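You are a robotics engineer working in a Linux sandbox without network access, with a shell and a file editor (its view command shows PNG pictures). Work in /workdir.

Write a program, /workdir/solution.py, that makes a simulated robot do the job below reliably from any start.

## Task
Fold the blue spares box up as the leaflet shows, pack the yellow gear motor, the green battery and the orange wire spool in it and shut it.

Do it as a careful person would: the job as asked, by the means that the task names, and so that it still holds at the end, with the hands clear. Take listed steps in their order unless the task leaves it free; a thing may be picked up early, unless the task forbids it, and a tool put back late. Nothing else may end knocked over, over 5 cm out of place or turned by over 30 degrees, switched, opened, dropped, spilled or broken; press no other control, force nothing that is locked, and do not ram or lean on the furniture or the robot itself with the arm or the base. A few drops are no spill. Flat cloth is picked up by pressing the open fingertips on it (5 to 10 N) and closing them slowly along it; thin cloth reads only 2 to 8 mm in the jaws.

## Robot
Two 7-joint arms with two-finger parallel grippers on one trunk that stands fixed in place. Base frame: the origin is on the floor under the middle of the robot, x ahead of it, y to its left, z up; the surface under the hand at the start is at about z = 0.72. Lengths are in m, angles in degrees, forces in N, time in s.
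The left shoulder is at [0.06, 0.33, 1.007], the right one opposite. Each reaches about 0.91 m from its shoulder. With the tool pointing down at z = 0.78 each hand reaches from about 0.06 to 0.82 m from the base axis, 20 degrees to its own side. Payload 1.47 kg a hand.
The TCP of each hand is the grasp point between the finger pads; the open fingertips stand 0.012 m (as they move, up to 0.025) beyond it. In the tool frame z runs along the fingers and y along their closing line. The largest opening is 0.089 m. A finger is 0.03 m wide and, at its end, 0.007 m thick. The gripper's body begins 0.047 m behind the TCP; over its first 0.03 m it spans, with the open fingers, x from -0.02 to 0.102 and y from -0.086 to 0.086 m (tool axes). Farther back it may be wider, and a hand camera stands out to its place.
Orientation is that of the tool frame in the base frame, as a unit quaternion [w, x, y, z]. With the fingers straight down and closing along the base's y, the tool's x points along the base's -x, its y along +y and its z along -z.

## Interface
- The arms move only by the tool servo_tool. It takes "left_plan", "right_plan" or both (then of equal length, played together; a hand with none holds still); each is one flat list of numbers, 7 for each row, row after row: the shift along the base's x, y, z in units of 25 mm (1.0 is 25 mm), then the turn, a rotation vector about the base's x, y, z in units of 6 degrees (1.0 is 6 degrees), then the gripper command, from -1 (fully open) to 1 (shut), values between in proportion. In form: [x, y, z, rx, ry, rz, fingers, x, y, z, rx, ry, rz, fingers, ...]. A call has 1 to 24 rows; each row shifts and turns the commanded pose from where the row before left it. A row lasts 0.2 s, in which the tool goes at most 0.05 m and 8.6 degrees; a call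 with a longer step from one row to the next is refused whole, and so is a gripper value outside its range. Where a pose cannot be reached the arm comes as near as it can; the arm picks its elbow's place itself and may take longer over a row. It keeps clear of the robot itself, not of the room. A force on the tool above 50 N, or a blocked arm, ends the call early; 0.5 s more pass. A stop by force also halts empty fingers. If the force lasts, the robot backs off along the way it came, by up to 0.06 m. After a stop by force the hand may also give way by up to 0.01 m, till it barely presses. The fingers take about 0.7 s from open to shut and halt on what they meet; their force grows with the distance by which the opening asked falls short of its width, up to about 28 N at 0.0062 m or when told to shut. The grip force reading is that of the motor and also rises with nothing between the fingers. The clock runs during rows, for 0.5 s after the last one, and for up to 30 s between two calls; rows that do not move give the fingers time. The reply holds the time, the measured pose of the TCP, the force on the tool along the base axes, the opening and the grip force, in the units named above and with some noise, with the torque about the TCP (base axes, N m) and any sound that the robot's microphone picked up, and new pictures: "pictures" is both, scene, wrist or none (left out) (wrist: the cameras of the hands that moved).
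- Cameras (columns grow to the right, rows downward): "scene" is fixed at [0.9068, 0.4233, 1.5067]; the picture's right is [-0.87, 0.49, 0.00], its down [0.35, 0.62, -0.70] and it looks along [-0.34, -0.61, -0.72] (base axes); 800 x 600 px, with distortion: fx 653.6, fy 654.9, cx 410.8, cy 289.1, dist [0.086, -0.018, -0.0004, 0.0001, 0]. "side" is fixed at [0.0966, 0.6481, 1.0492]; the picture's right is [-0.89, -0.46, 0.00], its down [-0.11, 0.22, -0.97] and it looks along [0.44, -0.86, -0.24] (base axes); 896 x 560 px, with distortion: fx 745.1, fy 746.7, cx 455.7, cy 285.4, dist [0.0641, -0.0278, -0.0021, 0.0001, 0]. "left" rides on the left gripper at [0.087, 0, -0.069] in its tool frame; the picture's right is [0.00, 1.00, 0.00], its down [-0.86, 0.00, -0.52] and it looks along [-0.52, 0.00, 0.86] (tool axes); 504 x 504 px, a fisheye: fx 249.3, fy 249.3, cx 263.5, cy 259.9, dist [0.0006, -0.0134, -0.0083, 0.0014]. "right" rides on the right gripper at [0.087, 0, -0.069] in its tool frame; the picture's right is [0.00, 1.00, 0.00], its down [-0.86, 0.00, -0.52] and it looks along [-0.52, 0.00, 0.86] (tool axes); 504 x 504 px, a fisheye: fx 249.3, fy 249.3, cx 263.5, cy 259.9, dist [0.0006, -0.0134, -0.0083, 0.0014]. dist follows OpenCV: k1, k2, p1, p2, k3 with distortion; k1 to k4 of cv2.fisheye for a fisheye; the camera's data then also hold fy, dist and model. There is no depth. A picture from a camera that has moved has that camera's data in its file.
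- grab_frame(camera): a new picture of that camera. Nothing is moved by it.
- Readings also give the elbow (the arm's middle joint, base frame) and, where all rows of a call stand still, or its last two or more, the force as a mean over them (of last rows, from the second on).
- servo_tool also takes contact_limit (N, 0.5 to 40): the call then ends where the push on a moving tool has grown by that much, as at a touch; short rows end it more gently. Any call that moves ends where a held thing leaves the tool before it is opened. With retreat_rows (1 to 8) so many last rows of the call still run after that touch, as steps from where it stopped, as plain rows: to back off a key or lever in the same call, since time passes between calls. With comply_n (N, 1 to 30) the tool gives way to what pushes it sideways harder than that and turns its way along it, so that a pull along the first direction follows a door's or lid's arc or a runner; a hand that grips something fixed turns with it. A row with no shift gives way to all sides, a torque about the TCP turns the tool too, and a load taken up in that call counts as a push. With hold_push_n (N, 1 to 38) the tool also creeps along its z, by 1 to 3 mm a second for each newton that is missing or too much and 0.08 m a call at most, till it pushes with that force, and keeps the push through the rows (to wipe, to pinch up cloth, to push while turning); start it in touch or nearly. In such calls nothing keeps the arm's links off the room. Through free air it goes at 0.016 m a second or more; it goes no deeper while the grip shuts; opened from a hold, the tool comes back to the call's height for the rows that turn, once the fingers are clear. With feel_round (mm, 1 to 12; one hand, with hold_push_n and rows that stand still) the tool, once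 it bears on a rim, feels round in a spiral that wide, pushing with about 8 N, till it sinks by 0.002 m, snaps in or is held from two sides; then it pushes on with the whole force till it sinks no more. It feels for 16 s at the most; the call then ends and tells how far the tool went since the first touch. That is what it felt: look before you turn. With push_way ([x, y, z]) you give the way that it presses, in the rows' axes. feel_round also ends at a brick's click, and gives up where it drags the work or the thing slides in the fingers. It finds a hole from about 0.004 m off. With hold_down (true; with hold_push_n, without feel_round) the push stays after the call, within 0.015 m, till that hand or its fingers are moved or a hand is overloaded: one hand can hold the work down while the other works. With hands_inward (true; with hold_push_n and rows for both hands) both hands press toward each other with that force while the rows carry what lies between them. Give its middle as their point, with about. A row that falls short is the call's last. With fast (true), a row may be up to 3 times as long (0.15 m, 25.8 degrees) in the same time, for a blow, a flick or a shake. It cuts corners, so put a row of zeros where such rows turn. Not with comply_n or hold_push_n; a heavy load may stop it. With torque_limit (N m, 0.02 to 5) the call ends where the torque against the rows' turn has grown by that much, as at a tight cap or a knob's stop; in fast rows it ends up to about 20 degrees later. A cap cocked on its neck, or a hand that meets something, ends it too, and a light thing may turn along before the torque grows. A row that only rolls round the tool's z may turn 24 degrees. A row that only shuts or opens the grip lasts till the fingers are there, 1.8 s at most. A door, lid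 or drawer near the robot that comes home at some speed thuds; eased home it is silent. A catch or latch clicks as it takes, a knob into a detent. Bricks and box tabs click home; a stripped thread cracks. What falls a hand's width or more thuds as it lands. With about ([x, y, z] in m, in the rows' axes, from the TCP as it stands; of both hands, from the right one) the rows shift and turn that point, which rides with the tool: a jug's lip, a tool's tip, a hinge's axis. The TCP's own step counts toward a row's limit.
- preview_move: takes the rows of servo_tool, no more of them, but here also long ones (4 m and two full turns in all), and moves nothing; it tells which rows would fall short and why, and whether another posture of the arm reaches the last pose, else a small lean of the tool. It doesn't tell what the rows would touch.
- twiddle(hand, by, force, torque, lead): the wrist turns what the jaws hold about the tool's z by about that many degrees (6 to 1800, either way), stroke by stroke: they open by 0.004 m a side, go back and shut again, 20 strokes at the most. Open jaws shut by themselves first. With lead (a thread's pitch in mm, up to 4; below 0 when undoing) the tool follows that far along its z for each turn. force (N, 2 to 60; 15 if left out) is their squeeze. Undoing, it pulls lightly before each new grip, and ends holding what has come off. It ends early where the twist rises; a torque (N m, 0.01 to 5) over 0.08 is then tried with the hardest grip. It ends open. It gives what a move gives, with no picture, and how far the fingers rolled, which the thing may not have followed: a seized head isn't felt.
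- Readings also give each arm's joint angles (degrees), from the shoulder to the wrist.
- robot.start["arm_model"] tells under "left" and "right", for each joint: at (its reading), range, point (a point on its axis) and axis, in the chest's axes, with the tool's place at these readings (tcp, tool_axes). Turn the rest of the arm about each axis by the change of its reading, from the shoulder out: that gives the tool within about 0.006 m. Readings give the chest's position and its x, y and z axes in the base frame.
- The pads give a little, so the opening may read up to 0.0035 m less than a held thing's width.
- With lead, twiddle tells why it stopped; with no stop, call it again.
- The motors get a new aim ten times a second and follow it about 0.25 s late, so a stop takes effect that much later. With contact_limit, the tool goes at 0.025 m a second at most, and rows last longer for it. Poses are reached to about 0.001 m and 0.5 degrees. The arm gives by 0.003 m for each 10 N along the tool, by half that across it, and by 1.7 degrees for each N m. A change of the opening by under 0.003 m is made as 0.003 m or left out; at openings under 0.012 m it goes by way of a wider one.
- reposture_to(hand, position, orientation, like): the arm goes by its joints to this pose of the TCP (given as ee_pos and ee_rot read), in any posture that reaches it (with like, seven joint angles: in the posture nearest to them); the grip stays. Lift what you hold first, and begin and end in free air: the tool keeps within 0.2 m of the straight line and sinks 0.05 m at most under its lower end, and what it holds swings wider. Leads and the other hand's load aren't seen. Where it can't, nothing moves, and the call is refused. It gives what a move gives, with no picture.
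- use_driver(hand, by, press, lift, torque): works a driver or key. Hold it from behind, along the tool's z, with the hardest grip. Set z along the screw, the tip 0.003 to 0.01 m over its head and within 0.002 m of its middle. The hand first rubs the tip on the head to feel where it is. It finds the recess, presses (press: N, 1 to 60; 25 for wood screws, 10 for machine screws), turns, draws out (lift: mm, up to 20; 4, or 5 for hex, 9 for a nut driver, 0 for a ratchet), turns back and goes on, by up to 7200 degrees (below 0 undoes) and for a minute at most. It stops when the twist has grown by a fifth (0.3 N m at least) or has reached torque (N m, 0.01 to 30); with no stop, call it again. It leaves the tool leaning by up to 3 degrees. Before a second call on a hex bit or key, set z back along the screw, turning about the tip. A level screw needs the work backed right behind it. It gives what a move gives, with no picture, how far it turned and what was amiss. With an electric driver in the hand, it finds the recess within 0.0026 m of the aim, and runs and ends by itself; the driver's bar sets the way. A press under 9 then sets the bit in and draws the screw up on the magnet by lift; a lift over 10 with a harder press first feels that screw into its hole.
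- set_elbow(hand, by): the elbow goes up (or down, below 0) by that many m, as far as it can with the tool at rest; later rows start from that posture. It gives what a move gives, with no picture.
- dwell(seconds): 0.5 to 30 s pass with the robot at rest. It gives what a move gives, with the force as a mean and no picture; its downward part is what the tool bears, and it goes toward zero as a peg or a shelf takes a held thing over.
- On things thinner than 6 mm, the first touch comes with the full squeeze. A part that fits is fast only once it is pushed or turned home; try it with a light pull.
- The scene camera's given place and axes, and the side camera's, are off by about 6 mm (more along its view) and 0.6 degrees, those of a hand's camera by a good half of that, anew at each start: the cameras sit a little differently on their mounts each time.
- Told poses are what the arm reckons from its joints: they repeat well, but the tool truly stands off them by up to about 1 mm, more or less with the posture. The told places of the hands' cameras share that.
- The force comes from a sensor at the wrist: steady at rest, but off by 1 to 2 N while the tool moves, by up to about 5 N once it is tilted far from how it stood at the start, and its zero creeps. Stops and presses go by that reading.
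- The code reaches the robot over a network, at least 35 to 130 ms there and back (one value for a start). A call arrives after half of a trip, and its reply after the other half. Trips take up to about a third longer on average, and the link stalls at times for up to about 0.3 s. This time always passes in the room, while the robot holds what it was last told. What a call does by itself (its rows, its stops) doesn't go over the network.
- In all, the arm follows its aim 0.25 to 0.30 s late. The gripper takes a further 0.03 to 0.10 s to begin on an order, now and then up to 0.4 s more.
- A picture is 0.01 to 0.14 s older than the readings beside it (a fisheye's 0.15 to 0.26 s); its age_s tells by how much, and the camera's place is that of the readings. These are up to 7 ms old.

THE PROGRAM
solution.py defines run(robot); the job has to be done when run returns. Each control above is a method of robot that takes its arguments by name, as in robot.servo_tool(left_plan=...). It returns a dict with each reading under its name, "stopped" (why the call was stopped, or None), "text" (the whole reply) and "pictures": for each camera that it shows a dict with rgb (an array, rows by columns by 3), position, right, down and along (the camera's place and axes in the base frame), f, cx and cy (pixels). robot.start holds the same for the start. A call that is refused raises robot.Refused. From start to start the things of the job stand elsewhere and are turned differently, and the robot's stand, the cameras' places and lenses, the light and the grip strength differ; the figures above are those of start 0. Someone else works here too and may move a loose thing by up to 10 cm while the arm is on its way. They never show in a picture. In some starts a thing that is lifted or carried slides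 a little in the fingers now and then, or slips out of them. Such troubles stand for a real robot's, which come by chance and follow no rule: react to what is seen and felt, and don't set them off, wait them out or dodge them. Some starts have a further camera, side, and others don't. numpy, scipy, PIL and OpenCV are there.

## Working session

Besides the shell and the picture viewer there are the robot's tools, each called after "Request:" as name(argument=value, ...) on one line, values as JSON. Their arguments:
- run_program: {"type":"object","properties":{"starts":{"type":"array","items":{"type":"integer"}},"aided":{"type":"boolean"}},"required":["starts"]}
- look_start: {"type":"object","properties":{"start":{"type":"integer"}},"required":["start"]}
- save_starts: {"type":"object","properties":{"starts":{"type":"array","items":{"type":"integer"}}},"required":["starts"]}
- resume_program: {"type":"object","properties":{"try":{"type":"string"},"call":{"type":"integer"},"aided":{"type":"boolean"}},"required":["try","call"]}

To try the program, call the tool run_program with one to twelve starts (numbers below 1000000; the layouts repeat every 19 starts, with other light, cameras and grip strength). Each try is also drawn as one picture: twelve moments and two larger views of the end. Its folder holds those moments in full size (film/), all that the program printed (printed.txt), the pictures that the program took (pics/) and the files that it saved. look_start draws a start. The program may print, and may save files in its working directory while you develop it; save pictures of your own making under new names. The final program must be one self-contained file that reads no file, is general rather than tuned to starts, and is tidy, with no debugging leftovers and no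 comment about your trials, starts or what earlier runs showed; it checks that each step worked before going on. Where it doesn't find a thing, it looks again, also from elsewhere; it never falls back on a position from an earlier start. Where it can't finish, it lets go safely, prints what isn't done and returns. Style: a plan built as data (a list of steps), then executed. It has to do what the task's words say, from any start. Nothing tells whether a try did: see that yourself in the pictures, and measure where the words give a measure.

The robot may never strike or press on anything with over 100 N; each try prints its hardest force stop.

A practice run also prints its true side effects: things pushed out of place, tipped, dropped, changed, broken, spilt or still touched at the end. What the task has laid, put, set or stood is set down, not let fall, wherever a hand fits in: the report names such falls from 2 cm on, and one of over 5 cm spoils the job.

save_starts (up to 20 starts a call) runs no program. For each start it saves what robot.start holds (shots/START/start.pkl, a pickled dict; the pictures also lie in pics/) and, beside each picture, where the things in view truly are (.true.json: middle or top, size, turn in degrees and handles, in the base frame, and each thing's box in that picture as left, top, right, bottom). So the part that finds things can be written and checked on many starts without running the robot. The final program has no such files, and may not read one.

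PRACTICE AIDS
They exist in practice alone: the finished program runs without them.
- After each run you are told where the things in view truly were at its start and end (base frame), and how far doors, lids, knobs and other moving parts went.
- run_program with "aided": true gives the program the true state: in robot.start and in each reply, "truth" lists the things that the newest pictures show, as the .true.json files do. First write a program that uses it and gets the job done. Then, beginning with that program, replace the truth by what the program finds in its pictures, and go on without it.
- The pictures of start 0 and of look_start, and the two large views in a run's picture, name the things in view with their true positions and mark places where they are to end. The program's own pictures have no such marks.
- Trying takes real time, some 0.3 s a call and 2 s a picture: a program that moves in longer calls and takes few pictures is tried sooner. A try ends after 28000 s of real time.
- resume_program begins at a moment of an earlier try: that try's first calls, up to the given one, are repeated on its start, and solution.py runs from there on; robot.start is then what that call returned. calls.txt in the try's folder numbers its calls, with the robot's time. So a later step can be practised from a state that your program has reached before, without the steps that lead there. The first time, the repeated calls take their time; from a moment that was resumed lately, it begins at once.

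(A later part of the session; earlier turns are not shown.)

```bash
cd /workdir && cat src/f_*.py src/i_*.py
```

```text
# ---------------------------------------------------------------- the job

HOLD_DOWN = {'hold_down': True, 'push_way': [0, 0, -1]}


class Job:
    """What is known about the box, and the looks and moves that all steps share."""

    def __init__(self, robot):
        self.rig = Rig(robot)
        self.hands = self.rig.hands
        self.cameras = {name: Camera() for name in ('scene', 'left', 'right')}
        self.place, self.shape, self.room = shift(450, 50, TABLE_HEIGHT), {}, None
        self.hover = hover_height(self.shape)
        self.packed = []

    def view(self, name):
        return View(self.cameras[name], self.rig.robot.grab_frame(camera=name)['pictures'][name])

    def middle(self):
        points = carry(self.place, folded(self.shape, RIM))
        return np.r_[(points.min(0) + points.max(0))[:2] / 2, self.place[2, 3]]

    def withdraw(self, hand):
        """Let go and rise clear of the box."""
        hand.use()
        if hand.relief:
            gap, poses, hand.relief = *hand.relief, None
            if gap:
                hand.move(rest=3, gap=gap)
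            hand.move(*poses, step=10)
        rise = self.place[2, 3] + self.hover - hand.measured()[2, 3]
        if rise > 5:
            hand.nudge(z=rise, step=30, rest=1)
        hand.aim = hand.measured()

    def park(self, hand, away=330):
        """Wait beside the box, looking at it."""
        self.withdraw(hand)
        x, y, table = self.middle()
        sign = np.sign(SHOULDER[hand.side][1])
        pose = tool((np.clip(x - 20, 330, 420), np.clip(y + sign * away, RIGHT_LIMIT + 170, 580), table + 250), 0, 22, sign * 90)
        if norm(hand.aim[:3, 3] - pose[:3, 3]) > 30:
            hand.fly(pose)

    def retire(self, hand):
        """Leave the whole table to the other hand."""
        self.withdraw(hand)
        hand.fly(ASIDE[hand.side])

    def park_both(self, away=330):
        """One arm may have to wait till the other is out of its way."""
        for hand in 2 * list(self.hands.values()):
            with suppress(Setback):
                self.park(hand, away)

    def look_down(self, hand, spot, camera):
        """A picture from above a point of the table, with the hand's camera turned by so much from straight ahead."""
        shoulder = SHOULDER[hand.side]
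        pose = tool(spot + max(215, self.hover) * Z, bearing(*(spot - shoulder)[:2]) + camera, corner=87)
        pose[1, 3] = max(pose[1, 3], RIGHT_LIMIT + 100)
        out = (pose[:3, 3] - shoulder) * (1, 1, 0)
        hand.use()
        hand.fly(shift(*-unit(out) * max(0, norm(out) - 590)) @ pose)
        hand.move(rest=1)
        return self.view(hand.side)

    def survey(self):
        """Find the flat blank, feel the table's height, set the cameras right by the blank and map the table."""
        for hand in self.hands.values():
            hand.move(rest=1, gap=0)
        self.park_both()
        self.place = search([self.view(name) for name in self.cameras], {}, self.place[2, 3], range(0, 360, 5))
        self.park_both()
        views, middle = [self.view(name) for name in self.cameras], self.middle()
        for side, hand in self.hands.items():
            views += [self.look_down(hand, middle + y * Y, camera) for y, camera in ((0, -90), (-150, 0), (150, 0), (0, 90))]
            if side == nearest_side(middle):
                hand.move(tool(middle + 30 * Z, bearing(*hand.aim[:2, 0])), rest=2)
                if not hand.nudge(z=-55, step=3, contact_limit=4):
                    raise Setback('no table was felt under the blank')
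                table = hand.point()[2] - CARD
            self.park(hand)
        self.place = search(views, {}, table, range(0, 360, 3))
        self.place = fit(views, self.place, {}, cameras=list(self.cameras.values()), reaches=(12, 8, 5, 3, 2, 2))[0]
        if not all(matches([view], self.place, {}, 0) for view in views) or not matches(views, self.place, {}, 1000):
            self.cameras = {name: Camera() for name in self.cameras}
            raise Setback('the pictures do not agree on where the blank lies')
        self.room = Room(views, self.place)

    def guess_shape(self, views, place, step, smooth):
        """After a step its creases may stand at any angle; if it went smoothly, those that it aimed at are the likeliest."""
        aimed = step.result(self.shape)

        def likelihood(shape):
            surprise = sum(abs(shape[name] - angle) for name, angle in aimed.items())
            return sum(view.overlap(place, shape) for view in views) - 25 * smooth * surprise ** 0.5

        names = [name for name, (_, slack) in step.folds.items() if slack]
        scans = [np.linspace(-24 * ('ear' in name), 108, (45, 28, 10)[len(names) - 1]) for name in names]
        guesses = [{**aimed, **dict(zip(names, angles))} for angles in itertools.product(*scans)]
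        return max(aimed, {**dict.fromkeys(aimed, 0), **self.shape}, *guesses, key=likelihood)

    def look(self, step=None, smooth=True):
        """From the sides: where the box is and, after a step, how its creases stand."""
        for away, doubt in ((330, 0.12), (420, 0.25), (270, 0.4)):
            self.park_both(away)
            self.rig.wait(0.5)
            views = [self.view(name) for name in self.cameras]
            for lost in (False, True):
                shape = step.result(self.shape) if step and smooth else self.shape
                place = search(views, shape, self.place[2, 3], range(0, 360, 4)) if lost else self.place
                place = fit(views, place, shape, reaches=(10, 6, 4))[0]
                shape = self.guess_shape(views, place, step, smooth) if step else shape
                place, shape = fit(views, place, shape, list(shape), reaches=(5, 3, 2, 2))
                if matches(views, place, shape, 120, doubt):
                    moved = [*(step.folds if step else ()), 'back wall', 'lid']
                    self.place = place
                    self.shape = {name: shape[name] if name in moved else self.shape[name] for name in shape}
                    self.hover = hover_height(self.shape)
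                    return
        raise Setback('the box is not to be made out')

    def sight(self, hand):
        """See with a hand's own camera that nobody has moved the box."""
        views = [self.view(hand.side)]
        place, shape = fit(views, self.place, self.shape, list(self.shape), reaches=(8, 5, 3, 2))
        if norm(place[:3, 3] - self.place[:3, 3]) > 13 or not matches(views, place, shape, 0, 0.18, 8):
            raise Setback('the box is not where it was')

    def approach(self, hand, frame, flipped, pose, gap=0):
        """Fly to above a pose in a frame on the box."""
        hand.use(self.place @ frame, flipped)
        hand.fly(above(pose, self.shape))
        hand.move(rest=2, gap=gap)
        hand.tare()
        if not self.hands[OTHER[hand.side]].relief:
            self.sight(hand)

    def descend(self, hand, pose):
        """Down to a pose that should be free, slowly from the height of the walls on."""
        hand.move(shift(z=max(0, WALL + 12 - pose[2, 3])) @ pose, step=25)
        if hand.move(pose, step=5, contact_limit=6):
            raise Setback('something is in the way')

    def hold_down(self, hand, stand, newtons):
        """Press the box on the table, giving way to the sideways force that builds up. An arm far out may not bear it all."""
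        self.descend(hand, shift(z=7) @ stand)
        if not hand.move(shift(z=-7) @ stand, step=2, contact_limit=3):
            raise Setback('the box was not felt under the holding hand')
        hand.relief = 0, [shift(z=newtons / 2.6 + 3) @ hand.aim]
        for force in (newtons, 0.8 * newtons, 0.6 * newtons):
            with suppress(Setback):
                for share in (0.4, 0.75, 1, 1):
                    hand.nudge(*hand.force()[:2] / 1.6 * (share > 0.4), rest=3, hold_push_n=share * force, **HOLD_DOWN)
                hand.held_at = hand.measured()
                return
        raise Setback('the box cannot be held down')

    def follow(self, hand, holder):
        """Shift a hand's frame by as much as the box has slid under the holding hand."""
        hand.frame = shift(*(holder.measured() - holder.held_at)[:2, 3]) @ hand.frame
        holder.held_at = holder.measured()

    def pinch(self, hand, pose, thickness=CARD):
        """Shut the fingers on a wall."""
        self.descend(hand, pose)
        hand.relief = hand.gap, []
        hand.move(rest=5, gap=0)
        if hand.opening() > thickness + 5:
            raise Setback('the fingers did not shut on the wall')

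    def slide(self, steps):
        """Slide the box to where the steps go best: by a standing side or, with none and without turning, under the fingertips."""
        sides = [frame for name, frame in SIDES.items() if self.shape.get(name, 0) > 72]
        frames, grip = (sides, shift(z=15 * bool(self.packed)) @ SIDE_GRIP) if sides else ([SAME, turn(Z, 90)], tool((0, 0, 9)))
        plan = plan_slide(steps, self.shape, self.room, self.place, [frame @ grip for frame in frames], bool(sides))
        if plan:
            index, side, flipped, path = plan
            hand = self.hands[side]
            self.retire(self.hands[OTHER[side]])
            self.approach(hand, frames[index], flipped, grip, 34)
            poses = [inv(hand.frame) @ place @ frames[index] @ grip for place in path]
            if sides:
                self.pinch(hand, grip)
                hand.move(*[shift(z=1.5) @ pose for pose in [grip] + poses], poses[-1], step=22, rest=1)
            else:
                self.descend(hand, grip)
                hand.nudge(z=-20, step=2, contact_limit=3)
                down = shift(z=hand.point()[2] - grip[2, 3])
                hand.move(*[down @ pose for pose in 6 * [grip] + poses], step=14, rest=1, hold_push_n=9)
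            self.place = path[-1]
            self.withdraw(hand)
            self.look()

    def attempt(self, step, later, failed):
        """One go at a step, if possible in a fair way that has not failed yet. `failed` takes note of the way."""
        def ways():
            return [(merit[0], key, stand[0], flipped[0]) for key, merit, stand, flipped in choices(step, self.shape, self.room, self.place[None])]

        if max(way[0] for way in ways()) < (FAIR if len(failed) < 2 else 2 * FAIR):
            self.slide([step] + later)
        _, key, stand, helper_flipped = max(ways(), key=lambda way: (min(way[0], 0.3), min(way[0], 1.5) - 0.5 * failed.count(way[1])))
        failed.append(key)
        index, side, flipped = key
        frame, worker, helper = step.frames[index], self.hands[side], self.hands[OTHER[side]]
        self.hover = max(self.hover, hover_height(step.result(self.shape)))
        try:
            if step.hold:
                self.approach(helper, frame, False, stand)
                self.hold_down(helper, stand, step.hold[2])
            step.work(self, Crew(step, frame, worker, flipped, helper, helper_flipped))
        finally:
            for hand in (worker, helper):
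                self.withdraw(hand)


@dataclass
class Crew:
    """Which hand does what in a step, and in which frame on the box."""
    step: Step
    frame: np.ndarray
    worker: Hand
    flipped: bool
    helper: Hand
    helper_flipped: bool


# ---------------------------------------------------------------- the plan

def flap_step(crease, frame, width, push, lever, most, slack, hold, others=(), meanwhile=()):
    way = [finger(width + 8, 0), behind_flap(90, width, lever), behind_flap(most, width, lever)]
    return Step(f'fold the {crease}', partial(fold_flap, width=width, push=push, lever=lever, most=most), [frame], way, hold,
                folds={crease: (0.595 * most, slack), **dict(others)}, meanwhile=dict(meanwhile))


def back_step(name, length, may_flip):
    return Step(name, fold_back, [BACK], raising(length), assist=[on_front(0), on_front(10)],
                folds={'back wall': (45, 20), 'lid': (1, 20)}, may_flip=may_flip)


HALVES = {'right': SAME, 'left': MIRROR_X}
ENDS = {'front': (MIRROR_Y, 154), 'back': (SAME, 170)}
BACKS = [across @ BACK for across in HALVES.values()]
LID_FLAT = {'back wall': 0, 'lid': 0}

SIDE_STEPS = [flap_step(f'{half} side', SIDES[f'{half} side'], 40, 13, 30, 149, 10, (-108, 0, 30),
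                        {f'{half} {end} ear': (-20, None) for end in ENDS}) for half in HALVES]
LATER_STEPS = [
    *[Step(f'fold the {half} {end} ear in', partial(fold_ear, most=most), [across @ along @ shift(82, 58.5)],
           [behind_ear(angle) for angle in (-38, 60, most)], (-100, -88, 30),
           folds={f'{half} {end} ear': (90, 25), f'{half} side': (84, None)})
      for end, (along, most) in ENDS.items() for half, across in HALVES.items()],
    *[Step(f'square the {name}', square_side, [frame], [SIDE_GRIP], folds={name: (88, 8)}) for name, frame in SIDES.items()],
    Step('roll the front wall over and lock it', lock_front, [across @ hinge(-ROLL_AT, -61.5, -90) for across in HALVES.values()],
         [finger(97, 0), finger(-6, 66), finger(-60, 22), finger(-38, 4)], (-97, ROLL_AT - 14, 36), [on_wall_top(-6, 44)],
         {'front wall': (90, 10), 'wall top': (85, 90), 'inner wall': (95, 90)}, clicks=2),
    back_step('fold the back wall up', 186, False),
    Step('lay the lid back', lay_back, [BACK], [on_lid(75, 140), on_lid(0, 80)], (-70, 0, 25),
         folds={'back wall': (6, -14), 'lid': (6, -14)}),
    *[flap_step(f'{half} wing', across @ hinge(77, 171, 0), 32, 15, 24, 156, 9, (-96, -4, 34), meanwhile=LID_FLAT)
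      for half, across in HALVES.items()],
    flap_step('tuck', hinge(0, 215.5, 90), 32, 17, 24, 98, 14, (-68, 0, 34), meanwhile=LID_FLAT),
    back_step('stand the back wall up again', 154, True),
    *[Step(f'pack the {name}', pack, [SAME], [slot], part=name) for name, slot in SLOTS.items()],
    Step('shut the lid', shut, BACKS, [SWING[0], SWING[10], over_lid(80)],
         assist=[BACKSTOP, before_tuck(-49, 46.5)], folds={'back wall': (90, 12), 'lid': (90, 12), 'tuck': (88, None)}),
]


def perform(job, step, later):
    """Do a step and see that it worked, with a few more goes if it did not."""
    failed, job.rig.clicks = [], 0
    for _ in range(4):
        trouble = None
        try:
            job.attempt(step, later, failed)
        except Setback as setback:
            trouble = str(setback)
        if step.clicks:
            trouble = None if job.rig.clicks >= step.clicks else trouble or 'the tabs did not click home'
        job.look(step, smooth=not trouble)
        if step.part:
            trouble = None if lies_inside(job, step.part) else trouble or f'the {step.part} does not lie in its place'
            job.packed += [step.part] * (not trouble)
        trouble = trouble or next((f'the {name} stands at {job.shape[name]:.0f} degrees'
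                                   for name, (angle, slack) in step.folds.items() if slack and (angle - job.shape[name]) / slack > 1), None)
        if not trouble:
            return
        print(f'{step.name}: {trouble}')
    raise Setback(trouble)


def find_blank(job):
    for tries_left in (2, 1, 0):
        try:
            return job.survey()
        except Setback as setback:
            print(f'find the blank: {setback}')
            if not tries_left:
                raise


def run(robot):
    job = Job(robot)
    plan = SIDE_STEPS + LATER_STEPS
    try:
        find_blank(job)
        plan[:2] = sorted(SIDE_STEPS, key=lambda step: -merits([step], {}, job.room, job.place[None]).item())
        while plan:
            perform(job, plan[0], plan[1:])
            plan.pop(0)
    except Setback as setback:
        print(f'Stopped because {setback}. Not done:', '; '.join(step.name for step in plan))
```

```bash
cd /workdir && cat src/g_*.py src/h_*.py
```

```text
# ---------------------------------------------------------------- folding

def hinge(x, y, outward):
    """A frame on a crease, with x pointing out over its flap."""
    return shift(x, y) @ turn(Z, outward)


SIDES = {'right side': hinge(81.5, 0, 0), 'left side': MIRROR_X @ hinge(81.5, 0, 0)}
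SIDE_GRIP = tool((0, 0, 18), 90)


def finger(out, up):
    """Upright shut fingers whose inner corner is at a place in a crease's frame."""
    return tool((out, 0, up), 0, 1.5, 180, -15)


def behind_flap(angle, width, lever):
    """The fingers behind a flap that stands at an angle: first against its edge, then on its back."""
    c, s = cos(angle), sin(angle)
    if angle <= 90:
        return finger((width - 3) * c + 1.5 * s, max(4, 1.5 + width * s - (width - lever)))
    return finger(lever * c + 1.5 * s, 1.5 + lever * s - 1.5 * c)


def press_on_edge(hand, width, grip):
    """Slide the fingers inward along the table till they press on the edge of a flap with the force `grip`."""
    aim = np.array([width + 3.0, 0])
    for _ in range(10):
        hand.move(finger(*aim), step=3, rest=2)
        push, _, load = hand.force()
        if push > grip - 1.5:
            break
        aim += -min(3.5, (grip - push) / 1.5), np.clip((load - 1) / 3.5, -0.7, 1)
    if push < 1.5:
        raise Setback('the edge of the flap was not felt')


def drag_up(hand, width, push, angle, top):
    """Lift the pressed edge by friction from one angle to another, or till it slips off. Tells the angle reached."""
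    touch, force = hand.point(-15)[::2], hand.force()[::2]
    angle = max(angle, np.degrees(np.arccos(min(1, (touch[0] + 3) / width))))
    pivot = touch - width * np.array([cos(angle), sin(angle)])
    for count in range(30):
        if angle > top:
            break
        stride = 3 if count < 2 else 4 + width / 22
        wanted = max(push, 9) if count < 2 else np.interp(angle, (25, 50), (push, max(0.4 * push, min(push, 4))))
        heading = angle + np.degrees(stride / width / 2)
        out = np.array([cos(angle), sin(angle)])
        x, z = stride * np.array([-sin(heading), cos(heading)]) - out * np.clip((wanted - force @ out) / 2, -2, 2)
        hand.nudge(x, 0, z, step=stride / 2 + 0.1, rest=2)
        force = hand.force()[::2]
        if norm(force) < 1:
            break
        angle = bearing(*hand.point(-15)[::2] - pivot)
    return angle


def lift_edge(job, crew, width, push, top):
    """Raise a flap that lies on the table. A low first lift leaves its edge in the air, where the next gets a safer hold.

    The hand's frame is set right by where the table and the flat flap's edge are felt.
    """
    hand, reached = crew.worker, 0
    job.descend(hand, finger(width + 8, 6))
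    hand.move(rest=2)
    hand.tare()
    if not hand.move(finger(width + 8, -6), step=2, contact_limit=4):
        raise Setback('no table was felt beside the flap')
    hand.frame = hand.frame @ shift(z=hand.point(-15)[2])
    for count in range(4):
        press_on_edge(hand, width, max(push, 9))
        job.follow(hand, crew.helper)
        if count == 0 and all(job.shape.get(name, 0) < 10 for name in crew.step.folds):
            hand.frame = hand.frame @ shift(np.clip(hand.point(-15)[0] - width - 0.3, -4, 4))
        reached = max(reached, drag_up(hand, width, push, 0.3 * reached, top if reached > 20 else 0.6 * top))
        job.follow(hand, crew.helper)
        if reached > top:
            return reached
        hand.move(finger(width + 8, hand.point(-15)[2]), finger(width + 8, 1), step=12)
    raise Setback('the fingers slip off the edge of the flap')


def fold_flap(job, crew, width, push, lever, most):
    """Lift a flap and bend it over to the angle `most`, from where it springs back to six tenths of that."""
    hand, (crease, *_) = crew.worker, crew.step.folds
    job.approach(hand, crew.frame, crew.flipped, crew.step.way[0])
    angle = job.shape.get(crease, 0) - 12
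    if angle < 15:
        angle = lift_edge(job, crew, width, push, 45)
    else:
        job.descend(hand, shift(6) @ behind_flap(angle, width, lever))

    def sweep(start, end, **guard):
        way = [behind_flap(a, width, lever) for a in np.linspace(start, end, int(abs(end - start) / 8) + 2)]
        if hand.move(*way, rest=1, **guard):
            raise Setback('the flap is stuck')
        return end

    angle = sweep(angle, most + 3, contact_limit=24)
    for _ in range(5):
        job.follow(hand, crew.helper)
        corner = hand.point(-15)[::2] - (0, 1.5)
        short = most - bearing(*corner) - np.degrees(1.5 / norm(corner))
        if short < 1:
            break
        angle = sweep(angle, angle + min(8, 1.3 * short))
    job.rig.wait(7)
    sweep(angle, 0.5 * most)


def behind_ear(angle, off=0):
    """The fingers behind an ear, in a frame on its crease whose y points along the unfolded ear.

    They rise as the ear crosses the base, and so draw its lower edge clear of the slots.
    """
    return tool((turn(Z, angle) @ (16 + off, 30, np.interp(angle, (50, 120), (6, 15)), 1))[:3], 90, 3, 0)


def fold_ear(job, crew, most):
    hand = crew.worker
    job.approach(hand, crew.frame, crew.flipped, crew.step.way[0])
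    job.descend(hand, behind_ear(-38, 7))
    if hand.move(*[behind_ear(angle) for angle in np.linspace(-38, most, 23)], rest=1, contact_limit=8):
        raise Setback('the ear is caught')
    job.rig.wait(6)
    hand.move(*[behind_ear(angle) for angle in np.linspace(most, 80, 9)], behind_ear(80, 3))


def square_side(job, crew):
    """The ears push a side outward as they go in; held upright for a while, it stays so."""
    hand = crew.worker
    job.approach(hand, crew.frame, crew.flipped, SIDE_GRIP, 34)
    job.pinch(hand, shift(2) @ SIDE_GRIP)
    job.rig.wait(5)


ROLL = [(38, 60), (28, 60), (20, 58), (10, 58), (2, 62), (-6, 66), (-14, 63), (-22, 56), (-30, 50), (-42, 47), (-53, 46),
        (-60, 42), (-62, 33), (-60, 22), (-57, 12), (-54, 5)]
ROLL_AT = 42


def on_wall_top(out, up):
    return tool((out, ROLL_AT + 68, up), 90, 20, 90, 15)


def over_front(shape):
    """The way of the fingers that rolls the front wall on from where it was left half raised."""
    slant = np.clip(80 + shape['wall top'] + shape['inner wall'], 100, 175)
    out, up = -4 + 22 * cos(slant), 48 + 22 * sin(slant)
    return [(3, 30), (2.5, 45), (0, 51), (out, up)] + [corner for corner in ROLL if corner[0] < out - 4 and corner[1] <= up]


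def lock_front(job, crew):
    """Roll the front wall over the ears, push its inner wall home, and press the tabs into their slots."""
    hand, helper = crew.worker, crew.helper
    job.approach(hand, crew.frame, crew.flipped, crew.step.way[0])
    if job.shape.get('front wall', 0) < 35:
        lift_edge(job, crew, 89.3, 4.5, 58)
        way = ROLL
    else:
        job.descend(hand, finger(80, 28))
        way = over_front(job.shape)
    if hand.move(*[finger(*corner) for corner in way], step=4, rest=1, contact_limit=26) and hand.point(15)[2] > 20:
        raise Setback('the inner wall is caught')
    aim = np.array([-51.0, 4.5])
    for _ in range(15):
        hand.move(finger(*aim), step=2, rest=2)
        job.follow(hand, helper)
        (out, _, up), (push, _, load) = hand.point(15), hand.force()
        if out > -7.5 or push < -26:
            break
        aim += 3, np.clip((load + 0.1 * push) / 4, -1, 1.5 * (up < 13))
    if out < -11:
        raise Setback('the inner wall does not go home')
    hand.relief = 0, [hand.frame @ finger(out - 34, aim[1] + rise) @ hand.roll for rise in (4, 12)]
    hand.move(rest=8, hold_push_n=20, **HOLD_DOWN)
    if job.rig.clicks < crew.step.clicks:
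        press_tabs(job, crew)


def press_tabs(job, crew):
    """While one hand keeps the inner wall home, the other presses on the wall's top."""
    hand, helper = crew.worker, crew.helper
    job.park(helper)
    hand.relief = 0, [hand.frame @ shift(-6, 0, 10) @ inv(hand.frame) @ hand.aim]
    helper.use(hand.frame, crew.helper_flipped)
    out = hand.point(15)[0] + 3
    helper.fly(above(on_wall_top(out, 56), job.shape))
    helper.move(on_wall_top(out, 56), step=20, rest=2)
    helper.tare()
    helper.move(on_wall_top(out, 38), step=3, contact_limit=5)
    for _ in range(10):
        if job.rig.clicks >= crew.step.clicks or helper.force()[2] > 36:
            break
        helper.nudge(z=-2.5, rest=2)
    job.withdraw(helper)


BACK = hinge(0, 61.5, 90)


def under_lid(angle, radius, lean=42):
    """Leaning fingers behind the back wall and the lid, at an angle and a distance from the back wall's crease."""
    return tool((radius * cos(angle) + 1.5 * sin(angle), 0, 1.5 + radius * sin(angle)), 0, lean, 0, -15)


def on_front(tilt):
    """The fingers round the locked front wall, with the box tipped forward on its lower edge."""
    return turn(Y, -tilt, (-124.5, 0, 0)) @ tool((-119.7, 0, 20), 90)


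def raising(length):
    """The way of the fingers that raise a lid of this length. They keep near its end while its edge rides on them."""
    return [under_lid(*spot) for spot in ((5.5, 200, 35), (8, length - 14, 35), (30, length - 19), (45, length - 29),
                                          (58, length - 39), (70, 95), (78, 70), (85, 52), (96, 47))]


def fold_back(job, crew):
    """Tip the box till the fingers get under the lid, set it down again, and push the back wall upright."""
    hand, helper, way = crew.worker, crew.helper, crew.step.way
    job.approach(helper, crew.frame, crew.helper_flipped, on_front(0), 34)
    job.pinch(helper, on_front(0), 3 * CARD)
    job.approach(hand, crew.frame, crew.flipped, way[0])
    job.descend(hand, way[0])
    helper.move(on_front(5), on_front(10), step=2, rest=1)
    hand.relief = 0, [hand.frame @ pose @ hand.roll for pose in (way[4], under_lid(25, 200))]
    blocked = hand.move(way[1], step=5, contact_limit=10)
    helper.move(on_front(5), on_front(0), step=2)
    if blocked or hand.move(*way[2:], step=5, contact_limit=12) and hand.point(-15)[0] > 6:
        raise Setback('the back wall is stuck')
    job.rig.wait(4)
    hand.move(*way[-2:4:-1], step=10)


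def on_lid(angle, radius):
    """Upright fingers on the inside of the lid."""
    return tool((radius * cos(angle), 0, CARD + radius * sin(angle)), 180, corner=15)


def lay_back(job, crew):
    """Lay the lid on the table again, so that its flaps can be folded there."""
    hand = crew.worker
    angle = job.shape['back wall'] + job.shape['lid'] + 12
    job.approach(hand, crew.frame, crew.flipped, on_lid(angle, 140))
    hand.move(*[on_lid(a, 140) for a in np.linspace(angle, min(angle, 35), 6)], on_lid(8, 85), step=15)
    hand.move(on_lid(-3, 80), step=3, contact_limit=7)
    job.rig.wait(8)


def before_tuck(y, up, lean=6):
    """The helping fingers in front of the box, with their near corner at a place of the box's y."""
    return tool((y - 61.5, -22, up), 180, lean, 180, -15)


BACKSTOP = before_tuck(-57, 45, 30)


def backstop(job, crew):
    """Rest the helping hand on the front wall's outer edge, so that the box can be pushed from behind."""
    helper = crew.helper
    job.approach(helper, crew.frame, crew.helper_flipped, BACKSTOP)
    job.descend(helper, shift(z=11) @ BACKSTOP)
    if not helper.move(shift(z=-7) @ BACKSTOP, step=2, contact_limit=4):
        raise Setback('the front wall was not felt')
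    helper.relief = 0, [helper.frame @ before_tuck(-100, 62, 30) @ helper.roll]
    helper.nudge(z=-5, rest=1)


# ---------------------------------------------------------------- packing and shutting

GRIP_HEIGHT = 4.5
SLOTS = {name: tool((x, 1.5, GRIP_HEIGHT - 1)) for name, x in zip(PARTS, (-49, 49, 0))}


def locate(job, hand, name):
    """Look down at where a part was last seen, then wherever its colour shows, then all over the table."""
    part, room = PARTS[name], job.room
    lookouts = [room.parts[name], job.place[:3, 3]] + [np.array([x, y, room.table]) for y in (-230, 0, 230)
                                                       for x in (room.edge + 120, room.edge + 330)]
    for count, lookout in enumerate(spot for spot in lookouts if spot is not None):
        view = job.look_down(hand, lookout, (0, 90, -90)[count % 3])
        found = find_part(view, part, lookout)
        spot = found[:3, 3] if found is not None else spot_part([view, job.view('scene')], part, room.table, room.top)
        if spot is not None and (found is None or norm(spot - lookout) > 60):
            found = find_part(job.look_down(hand, spot, 90), part, spot)
        if found is not None:
            room.parts[name] = found[:3, 3]
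            return found
    raise Setback(f'the {name} is nowhere to be seen')


def carrying_way(job, hand, grasps, slot):
    """One of the grasps, and the lowest way from there to above the slot that keeps clear of the lid and the table's edge."""
    lid = carry(job.place, overhang(job.shape))
    detours = [[]] + [[point] for point in carry(job.place, np.array([(x, y, 0) for x in (-260, 0, 260) for y in (-150, 0)]))]
    other_arm = posture(OTHER[hand.side], ASIDE[OTHER[hand.side]][None])[2]
    options = []
    for grasp, height, detour in itertools.product(grasps, (WALL + 14, hover_height(job.shape)), detours):
        corners = np.array([grasp[:3, 3], *detour, slot[:3, 3]])
        lengths = np.r_[0, np.cumsum(norm(np.diff(corners, axis=0)) + 1)]
        spin = wrap(bearing(*slot[:2, 0]) - bearing(*grasp[:2, 0]))
        way = [shift(*(np.interp(share * lengths[-1], lengths, axis) for axis in (corners - corners[0]).T[:2]), height)
               @ turn(Z, share * spin, corners[0]) @ grasp for share in np.linspace(0, 1, 14)]
        ease, balls = comfort(job.room, hand.side, np.array([shift(z=up) @ grasp for up in (40, 90)] + way))
        gap = (norm(balls[:, :len(HAND_BALLS), None] - lid).min(-1, initial=999) - np.maximum(HAND_BALLS[:, 3], 45)).min()
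        brink = np.mean([max(0, job.room.edge + 120 - pose[0, 3]) for pose in way])
        merit = min(ease, gap / 15, least_gap(balls, other_arm) / 25, 0.7)
        options.append((merit - brink / 150 - height / 500 - lengths[-1] / 4000 - abs(spin) / 2000, grasp, way))
    return max(options, key=lambda option: option[0])[1:]


def lower(hand, pose, slack):
    """Set down what the hand holds. It may be borne up to `slack` above the pose."""
    for limit in (4, 7):
        if hand.move(shift(z=-10) @ pose, step=3, contact_limit=limit) and hand.point()[2] < pose[2, 3] + slack:
            return
    raise Setback('the part does not come to rest where it should')


def pack(job, crew):
    hand, name = crew.worker, crew.step.part
    part, seat = PARTS[name], SLOTS[name] @ roll_for(SAME, crew.flipped)
    job.retire(crew.helper)
    found = locate(job, hand, name)
    if headroom(job.shape, job.place, found[:3, 3]) < 0:
        raise Setback(f'the lid hangs over the {name}')
    grasp, way = carrying_way(job, hand, [found @ tool((0, 0, GRIP_HEIGHT), grip) for grip in part.grips], job.place @ seat)
    hand.fly(shift(z=hover_height(job.shape)) @ grasp)
    hand.move(shift(z=80) @ grasp, rest=2, gap=part.length + 15)
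    again = find_part(job.view(hand.side), part, found[:3, 3], 45, 0.7)
    if again is None or norm(again[:3, 3] - found[:3, 3]) > 9:
        raise Setback(f'the {name} is not where it was')
    hand.move(shift(z=35) @ grasp, rest=1)
    if hand.move(grasp, step=4, contact_limit=4) and hand.point()[2] > grasp[2, 3] + 6:
        raise Setback(f'the fingers do not go round the {name}')
    hand.relief = part.length + 8, []
    hand.move(rest=5, gap=0)
    if not -7 < hand.opening() - part.length < 3:
        raise Setback(f'the fingers did not shut on the {name}')
    try:
        hand.move(way[0], step=12)
        hand.move(*way[1:], step=25, rest=2)
        job.sight(hand)
        hand.move(shift(z=WALL + 10) @ job.place @ seat, step=25, rest=1)
        lower(hand, job.place @ seat, 8)
    except Setback:
        job.rig.wait(1)
        if hand.opening() > part.length / 2:
            hand.nudge(z=way[0][2, 3] - hand.point()[2], step=12)
            nearest = np.argmin([norm(pose[:3, 3] - hand.point()) for pose in way])
            hand.move(*way[nearest::-1], step=25, rest=1)
            lower(hand, grasp, 30)
        else:
            job.room.parts[name] = hand.point() * (1, 1, 0) + job.room.table * Z
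        raise
    job.room.parts[name] = (job.place @ seat)[:3, 3] * (1, 1, 0) + job.room.table * Z


def lies_inside(job, name):
    """Whether a part lies in the box near its slot, clear of where the lid's flaps come down."""
    part, hand = PARTS[name], job.hands[nearest_side(job.place[:3, 3])]
    for camera in (0, 90):
        found = find_part(job.look_down(hand, job.place[:3, 3], camera), part, job.place[:3, 3])
        if found is not None:
            ends = carry(inv(job.place) @ found, part.length / 2 * np.array([-Y, Y]))
            middle = ends.mean(0)
            return abs(middle[0] - SLOTS[name][0, 3]) < 7 and abs(middle[1] - 3) < 12 and (len(part.grips) > 2 or abs(ends[0, 0] - middle[0]) < 8)
    return False


def over_lid(angle):
    """The fingers on the lid, with the back wall upright and the lid folded to an angle."""
    lean = 35 - 0.27 * angle
    spot = turn(Y, -angle, (0, 0, 42.5)) @ (1.5 + max(0, -30 * cos(angle + lean)), 22, 42.5 + 63, 1)
    return tool(spot[:3], 0, lean, 0, -15)


SWING = [shift(y=22) @ under_lid(*spot, 35) for spot in zip([10, *np.linspace(15, 90, 10)], [175, *np.linspace(127, 105, 10)])] \
    + [over_lid(angle) for angle in range(4, 69, 8)]


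def shut(job, crew):
    """Swing the lid over against a backstop, stroke the tuck in behind the front wall, and press the lid home."""
    hand, guide = crew.worker, crew.helper
    backstop(job, crew)
    job.approach(hand, crew.frame, crew.flipped, SWING[0])
    job.descend(hand, SWING[0])
    hand.move(*SWING[1:11], step=12)
    hand.relief = 0, [hand.frame @ pose @ hand.roll for pose in [*SWING[-1:4:-1], SWING[0]]]
    for poses in (SWING[11:16], SWING[16:]):
        if hand.move(*poses, step=4, contact_limit=9):
            raise Setback('the wings do not go in')
    guide.move(before_tuck(-66, 52, 30), before_tuck(-80, 58))
    guide.move(*[before_tuck(*spot) for spot in ((-70, 58), (-64, 51), (-57, 47), (-49, 46.5))], step=3, rest=2)
    hand.move(over_lid(74), over_lid(80), step=3, rest=2)
    for _ in range(8):
        if hand.point(-15)[2] < over_lid(79)[2, 3] + 15 * sin(14) or hand.force()[2] > 9:
            break
        hand.nudge(-0.4, 0, -2, rest=2)
    guide.nudge(-12, 0, 2, rest=1)
    for _ in range(10):
        if hand.force()[2] > 16:
            break
        hand.nudge(-0.4, 0, -3, rest=2)
    if hand.point(15)[2] > WALL + 3:
        raise Setback('the tuck does not go in')
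    job.rig.wait(6)
    hand.relief = 0, [shift(z=up) @ hand.aim for up in range(2, 22, 2)]
    for side in (hand, guide):
        job.withdraw(side)
    job.rig.wait(10)
```

```bash
cd /workdir; grep -n '!!' runs/061_*/log.txt | cut -c1-220 | head -40; ls runs/061_start56 | head -20; cat dev/t19.py
```

```text
runs/061_start43/log.txt:52: 427   730    !! stopped in row 4 (right hand): the arm was blocked (hand on something outside); the commanded pose is now the measured one
runs/061_start48/log.txt:82: 675  1185    !! stopped in row 16 (right hand): the held thing left the tool; the commanded pose is now the measured one
runs/061_start56/log.txt:81: 644  1120    !! stopped in row 4 (right hand): the arm was blocked (hand on something outside); the commanded pose is now the measured one
calls.txt
film
film.png
log.txt
looks.pkl
pics
printed.txt
room.pkl
solution.py
state_162.pkl
state_204.pkl
state_246.pkl
state_273.pkl
state_317.pkl
state_331.pkl
state_345.pkl
state_41.pkl
state_436.pkl
state_464.pkl
state_505.pkl
exec(open('/workdir/dev/show.py').read())
run=sys.argv[1]; P=pic_by_call(run); calls=[int(c) for c in sys.argv[2:]]
ims=[cv2.putText(cv2.resize(loadpic(P[c])['rgb'],(504,504)),str(c),(5,20),0,0.6,(255,255,0),2) for c in calls]
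sheet(ims,'/workdir/tmp.png',min(4,len(ims)))
```

```bash
cd /workdir && cat dev/debug.py; cat dev/smoke.py
```

```text
# ======== development harness (not part of the final program)
import pickle, time, os, traceback, zlib
np.set_printoptions(suppress=True,linewidth=220,precision=1)
class D: truth={}; fresh=set(); calls=0; t=0; job=None; log=[]; nlook=0; pics=[]
def note(*a): D.log.append('%4d %5.0f '%(D.calls,D.t)+' '.join(str(x) for x in a)); open('log.txt','a').write(D.log[-1]+'\n')
def short(n): return ''.join(w[0] for w in n.split()).upper() if ' ' in n else n
def absorb(o):
    t=o.get('truth')
    if t:
        t=t['things'] if isinstance(t,dict) else t
        for x in t:
            n=x['name'].replace('blue spares box ','').replace('lid wing','wing').replace('lid flap','tuck'); D.truth[n]=x; D.fresh.add(n)
    if o.get('time_s') is not None: D.t=o['time_s']
class Spy:
    def __init__(s,r): s.r=r; s.start=r.start; s.Refused=r.Refused; absorb(r.start)
    def __getattr__(s,n):
        def f(**k):
            D.calls+=1
            try: o=getattr(s.r,n)(**k)
            except s.r.Refused as e: D.calls-=1; note('REFUSED',n,str(e)[:200]); raise
            if n!='grab_frame': D.fresh=set()
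            else: D.pics.append((D.calls,k['camera']))
            absorb(o)
            for l in o['text'].split('\n'):
                if 'heard' in l or 'short' in l: note('   >>',l[:160])
            if o.get('stopped') and 'as much as was asked' not in str(o['stopped']): note('   !!',str(o['stopped'])[:140])
            if n=='servo_tool' and TRACE and D.job:
                for h in D.job.hands.values():
                    if h.side+'_plan' in k:
                        old=D.job.rig.reply; D.job.rig.reply=o
                        open('trace.txt','a').write('%d %.1f %s %d c-%s c+%s F%s g%.1f %s\n'%(D.calls,D.t,h.side[0],len(k[h.side+'_plan'])//7,h.point(-15),h.point(15),h.force(),h.opening(),'STOP' if o['stopped'] else '')); D.job.rig.reply=old
            return o
        return f
def truth_place():
    T=D.truth
    if 'blue spares box' not in D.fresh: return None
    A=[(0,0)]; B=[T['blue spares box']['centre'][:2]]
    for k,v in {'front wall':(0,-61.5),'back wall':(0,61.5),'left side':(-81.5,0),'right side':(81.5,0)}.items():
        if k in D.fresh: A.append(v); B.append(T[k]['pivot'][:2])
    A=np.array(A,float); B=np.array(B)*1000; a=A-A.mean(0); b=B-B.mean(0)
    yaw=bearing((a*b).sum(),(a[:,0]*b[:,1]-a[:,1]*b[:,0]).sum()) if len(A)>2 else T['blue spares box']['yaw']; R=turn(Z,yaw)
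    return shift(*(B.mean(0)-R[:2,:2]@A.mean(0)),720.0)@R
def xyyaw(p): return np.array([*p[:3,3],bearing(p[0,0],p[1,0])])
def err(job):
    p=truth_place(); return '' if p is None else 'err%s'%xyyaw(inv(p)@job.place)
def angles(job):
    return ' '.join('%s %.0f'%(short(n),a)+('/%.0f%s'%(D.truth[n]['now'],'' if n in D.fresh else '?') if n in D.truth else '') for n,a in job.shape.items())
def wrapm(cls,name,after,before=None):
    f=getattr(cls,name)
    def g(s,*a,**k):
        if before: before(s,*a,**k)
        r=f(s,*a,**k); after(s,r,*a,**k); return r
    setattr(cls,name,g)
def keep(kind,job,before):
    open('looks.pkl','ab').write(pickle.dumps(dict(kind=kind,call=D.calls,pics=D.pics[-3:],before=before,place=job.place,shape=job.shape,truth={n:D.truth[n] for n in D.fresh},tplace=truth_place())))
def pre(s,*a,**k): D.before=(s.place,dict(s.shape),list(a[0].folds) if a and isinstance(a[0],Step) else ())
wrapm(Job,'look',lambda s,r,*a,**k:(note('  look',xyyaw(s.place),err(s),D.agree,angles(s)),keep('look',s,D.before)),pre)
wrapm(Job,'sight',lambda s,r,h,*a,**k:(note('  over',h.side,D.agree,np.int32(h.reading('joint angles'))),keep('over',s,D.before)),pre)
_find_part=find_part
def find_part(view,part,near,*a):
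    f=_find_part(view,part,near,*a); n=[k for k,v in PARTS.items() if v is part][0]; t=D.truth.get(n)
    note('  part',n[:6],f if f is None else xyyaw(f)[[0,1,3]],t and (np.array(t['centre'])*1000,t.get('yaw')),'' if n in D.fresh else '?'); return f
wrapm(Job,'survey',lambda s,r:note('survey',xyyaw(s.place),err(s),D.agree,'edge',s.room.edge))
_agreement=agreement
def agreement(*a): D.agree=_agreement(*a).astype(int); return D.agree
_plan_slide=plan_slide
def plan_slide(steps,shape,room,place,*grips):
    t=time.time(); p=_plan_slide(steps,shape,room,place,*grips)
    note('  slide',p and (p[:3],len(p[3]),xyyaw(p[3][-1]),merits(steps,shape,room,p[3][-1][None])[:,0]),'%.1fs'%(time.time()-t)); return p
_Crew=Crew
def Crew(step,frame,worker,flipped,helper,hf):
    note('  crew',worker.side,'flip' if flipped else '','mirror' if np.linalg.det(frame)<0 else '','merit',merits([step],D.job.shape,D.job.room,D.job.place[None])[0],step.hold and helper.local(helper.aim)[:3,2],'hflip' if hf else '','hold F',helper.force() if step.hold else '')
    return _Crew(step,frame,worker,flipped,helper,hf)
class Halt(Exception): pass
_perform=perform
def perform(job,step,later):
    state={k:v for k,v in vars(job).items() if k not in('rig','hands')}
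    if not os.path.exists('room.pkl'): open('room.pkl','wb').write(zlib.compress(pickle.dumps({k:(np.float16(v) if k=='to_tall' else v) for k,v in vars(job.room).items()}),1))
    state['room']=None; state['cameras']={k:vars(c) for k,c in job.cameras.items()}; state['plan']=[s.name for s in [step]+later]; state['parts']=job.room.parts
    pickle.dump(state,open('state_%d.pkl'%D.calls,'wb'))
    note('STEP',step.name)
    if step.name==STOP or D.count==MAXSTEPS: raise Halt
    D.count+=1
    _perform(job,step,later)
_print=print
def print(*a): note('PRINT',*a); _print(*a)
_run=run; _init=Job.__init__
def init(s,r): _init(s,r); D.job=s
Job.__init__=init
def run(robot):
    D.count=0; t=time.time(); spy=Spy(robot)
    try:
        if RESUME:
            d,n=min(RESUME,key=lambda r:abs(D.t-[float(l.split()[1]) for l in open(f'/workdir/runs/{r[0]}/log.txt') if ' STEP ' in l and int(l.split()[0])==r[1]][0])); note('resume',d,n); D.calls=n; job=Job(spy); st=pickle.load(open(f'/workdir/runs/{d}/state_{n}.pkl','rb'))
            for k,c in st.pop('cameras').items(): vars(job.cameras[k]).update(c)
            names=st.pop('plan'); parts=st.pop('parts'); vars(job).update(st); job.room=Room.__new__(Room)
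            vars(job.room).update(pickle.loads(zlib.decompress(open(f'/workdir/runs/{d}/room.pkl','rb').read()))); job.room.to_tall=np.float32(job.room.to_tall); job.room.parts=parts
            job.hover=hover_height(job.shape)
            for h in job.hands.values(): h.gap=0
            every=SIDE_STEPS+LATER_STEPS; plan=[s for s in every if s.name in names or s.name[:-6] in names] if len(names)<len(every)-1 else [s for n in names for s in every if s.name==n]
            plan+=[s for s in every[max(i for i,s in enumerate(every) if s.name in names)+1:]]
            try:
                while plan: perform(job,plan[0],plan[1:]); plan.pop(0)
            except Setback as e: print('Stopped',e)
        else: _run(spy)
    except Halt: pass
    except Exception: note(traceback.format_exc()); _print(traceback.format_exc()[-600:])
    note('END real %.0f'%(time.time()-t))
"""Run the built dev solution.py against a fake robot with random readings, to catch Python errors."""
import os,sys,random,pickle,zlib,collections,traceback,glob
os.makedirs('/tmp/smoke',exist_ok=True); os.chdir('/tmp/smoke'); [os.remove(f) for f in glob.glob('*')]
exec(compile(open('/workdir/solution.py').read(),'solution.py','exec'))
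rng=np.random.default_rng(int(sys.argv[1]) if len(sys.argv)>1 else 0)
class Fake:
    class Refused(Exception): pass
    def __init__(s):
        s.p={k:tool((400,y,950))@shift(z=-TIP) for k,y in (('left',300),('right',-300))}; s.g={'left':0,'right':0}; s.t=0; s.start=s.reply()
    def reply(s,stopped=None):
        o={'stopped':stopped,'text':'heard: click' if rng.random()<.03 else '','time_s':s.t}
        for k,p in s.p.items():
            o[k+'_ee_pos']=p[:3,3]/1000; o[k+'_ee_rot']=np.roll(Rotation.from_matrix(p[:3,:3]).as_quat(),1); o[k+'_ft_force']=rng.normal(0,8,3)
            o[k+'_finger_gap']=(max(s.g[k],getattr(s,'w',0) if rng.random()<.9 else 0))/1000; o[k+'_joint angles']=np.zeros(7)
        return o
    def servo_tool(s,**k):
        stop='contact_limit' in k and rng.random()<(.9 if k['contact_limit']<=4 else .1)
        for side in s.p:
            if side+'_plan' in k:
                R=np.reshape(k[side+'_plan'],(-1,7)); assert 1<=len(R)<=24 and np.isfinite(R).all() and abs(R[:,6]).max()<=1,R
                assert norm(R[:,:3]).max()<=2 and norm(R[:,3:6]).max()*6<=8.6,R
                for r in R: s.p[side]=shift(*r[:3]*25)@turn(r[3:6]*6,1,s.p[side][:3,3])@s.p[side]; s.g[side]=(1-r[6])/2*WIDE
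        return s.reply('as much as was asked' if stop else 'blocked' if rng.random()<.004 else None)
    def reposture_to(s,hand,position,orientation,like):
        if rng.random()<.03: raise s.Refused('no way')
        p=shift(*np.array(position)*1000); p[:3,:3]=Rotation.from_quat(np.roll(orientation,-1)).as_matrix(); s.p[hand]=p; return s.reply()
    def dwell(s,seconds): assert .5<=seconds<=30; return s.reply()
    def grab_frame(s,camera): return {'pictures':{camera:None},'text':''}
class View:
    def __init__(s,*a): pass
    def overlap(s,*a): return rng.random()*100
fit=lambda v,p,s,*a,**k:(p,s); search=lambda *a:D.job.place; _agreement=lambda *a:np.array([2000.,0]); spot_part=lambda *a:np.array([500,-200,720.]) if rng.random()<.7 else None
_find_part=lambda v,part,near,*a:shift(*near) if rng.random()<.85 else None
_ps=_plan_slide; _plan_slide=lambda *a:_ps(*a) if rng.random()<.05 else None
d='/workdir/runs/055_start14'; room=Room.__new__(Room); vars(room).update(pickle.loads(zlib.decompress(open(d+'/room.pkl','rb').read()))); room.to_tall=np.float32(room.to_tall)
Room=lambda *a:room; _print=lambda *a:C.update([' '.join(map(str,a))[:70]]); C=collections.Counter()
fake=Fake(); D.count=0; job=Job(Spy(fake)); job.place=shift(450,100,720)
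try: find_blank(job)
except Setback: job.room=room
plan=SIDE_STEPS+LATER_STEPS; STOP=None; MAXSTEPS=999; shape={}
for i,step in enumerate(plan):
    for rep in range(2):
        job.shape=dict(shape); job.place=shift(450,100,720); fake.w=PARTS[step.part].length if step.part else 0
        try: perform(job,step,plan[i+1:])
        except Setback as e: pass
    shape=step.result(shape)
sys.stdout.write('ok %d calls, %d kinds of trouble\n'%(D.calls,len(C)))
```

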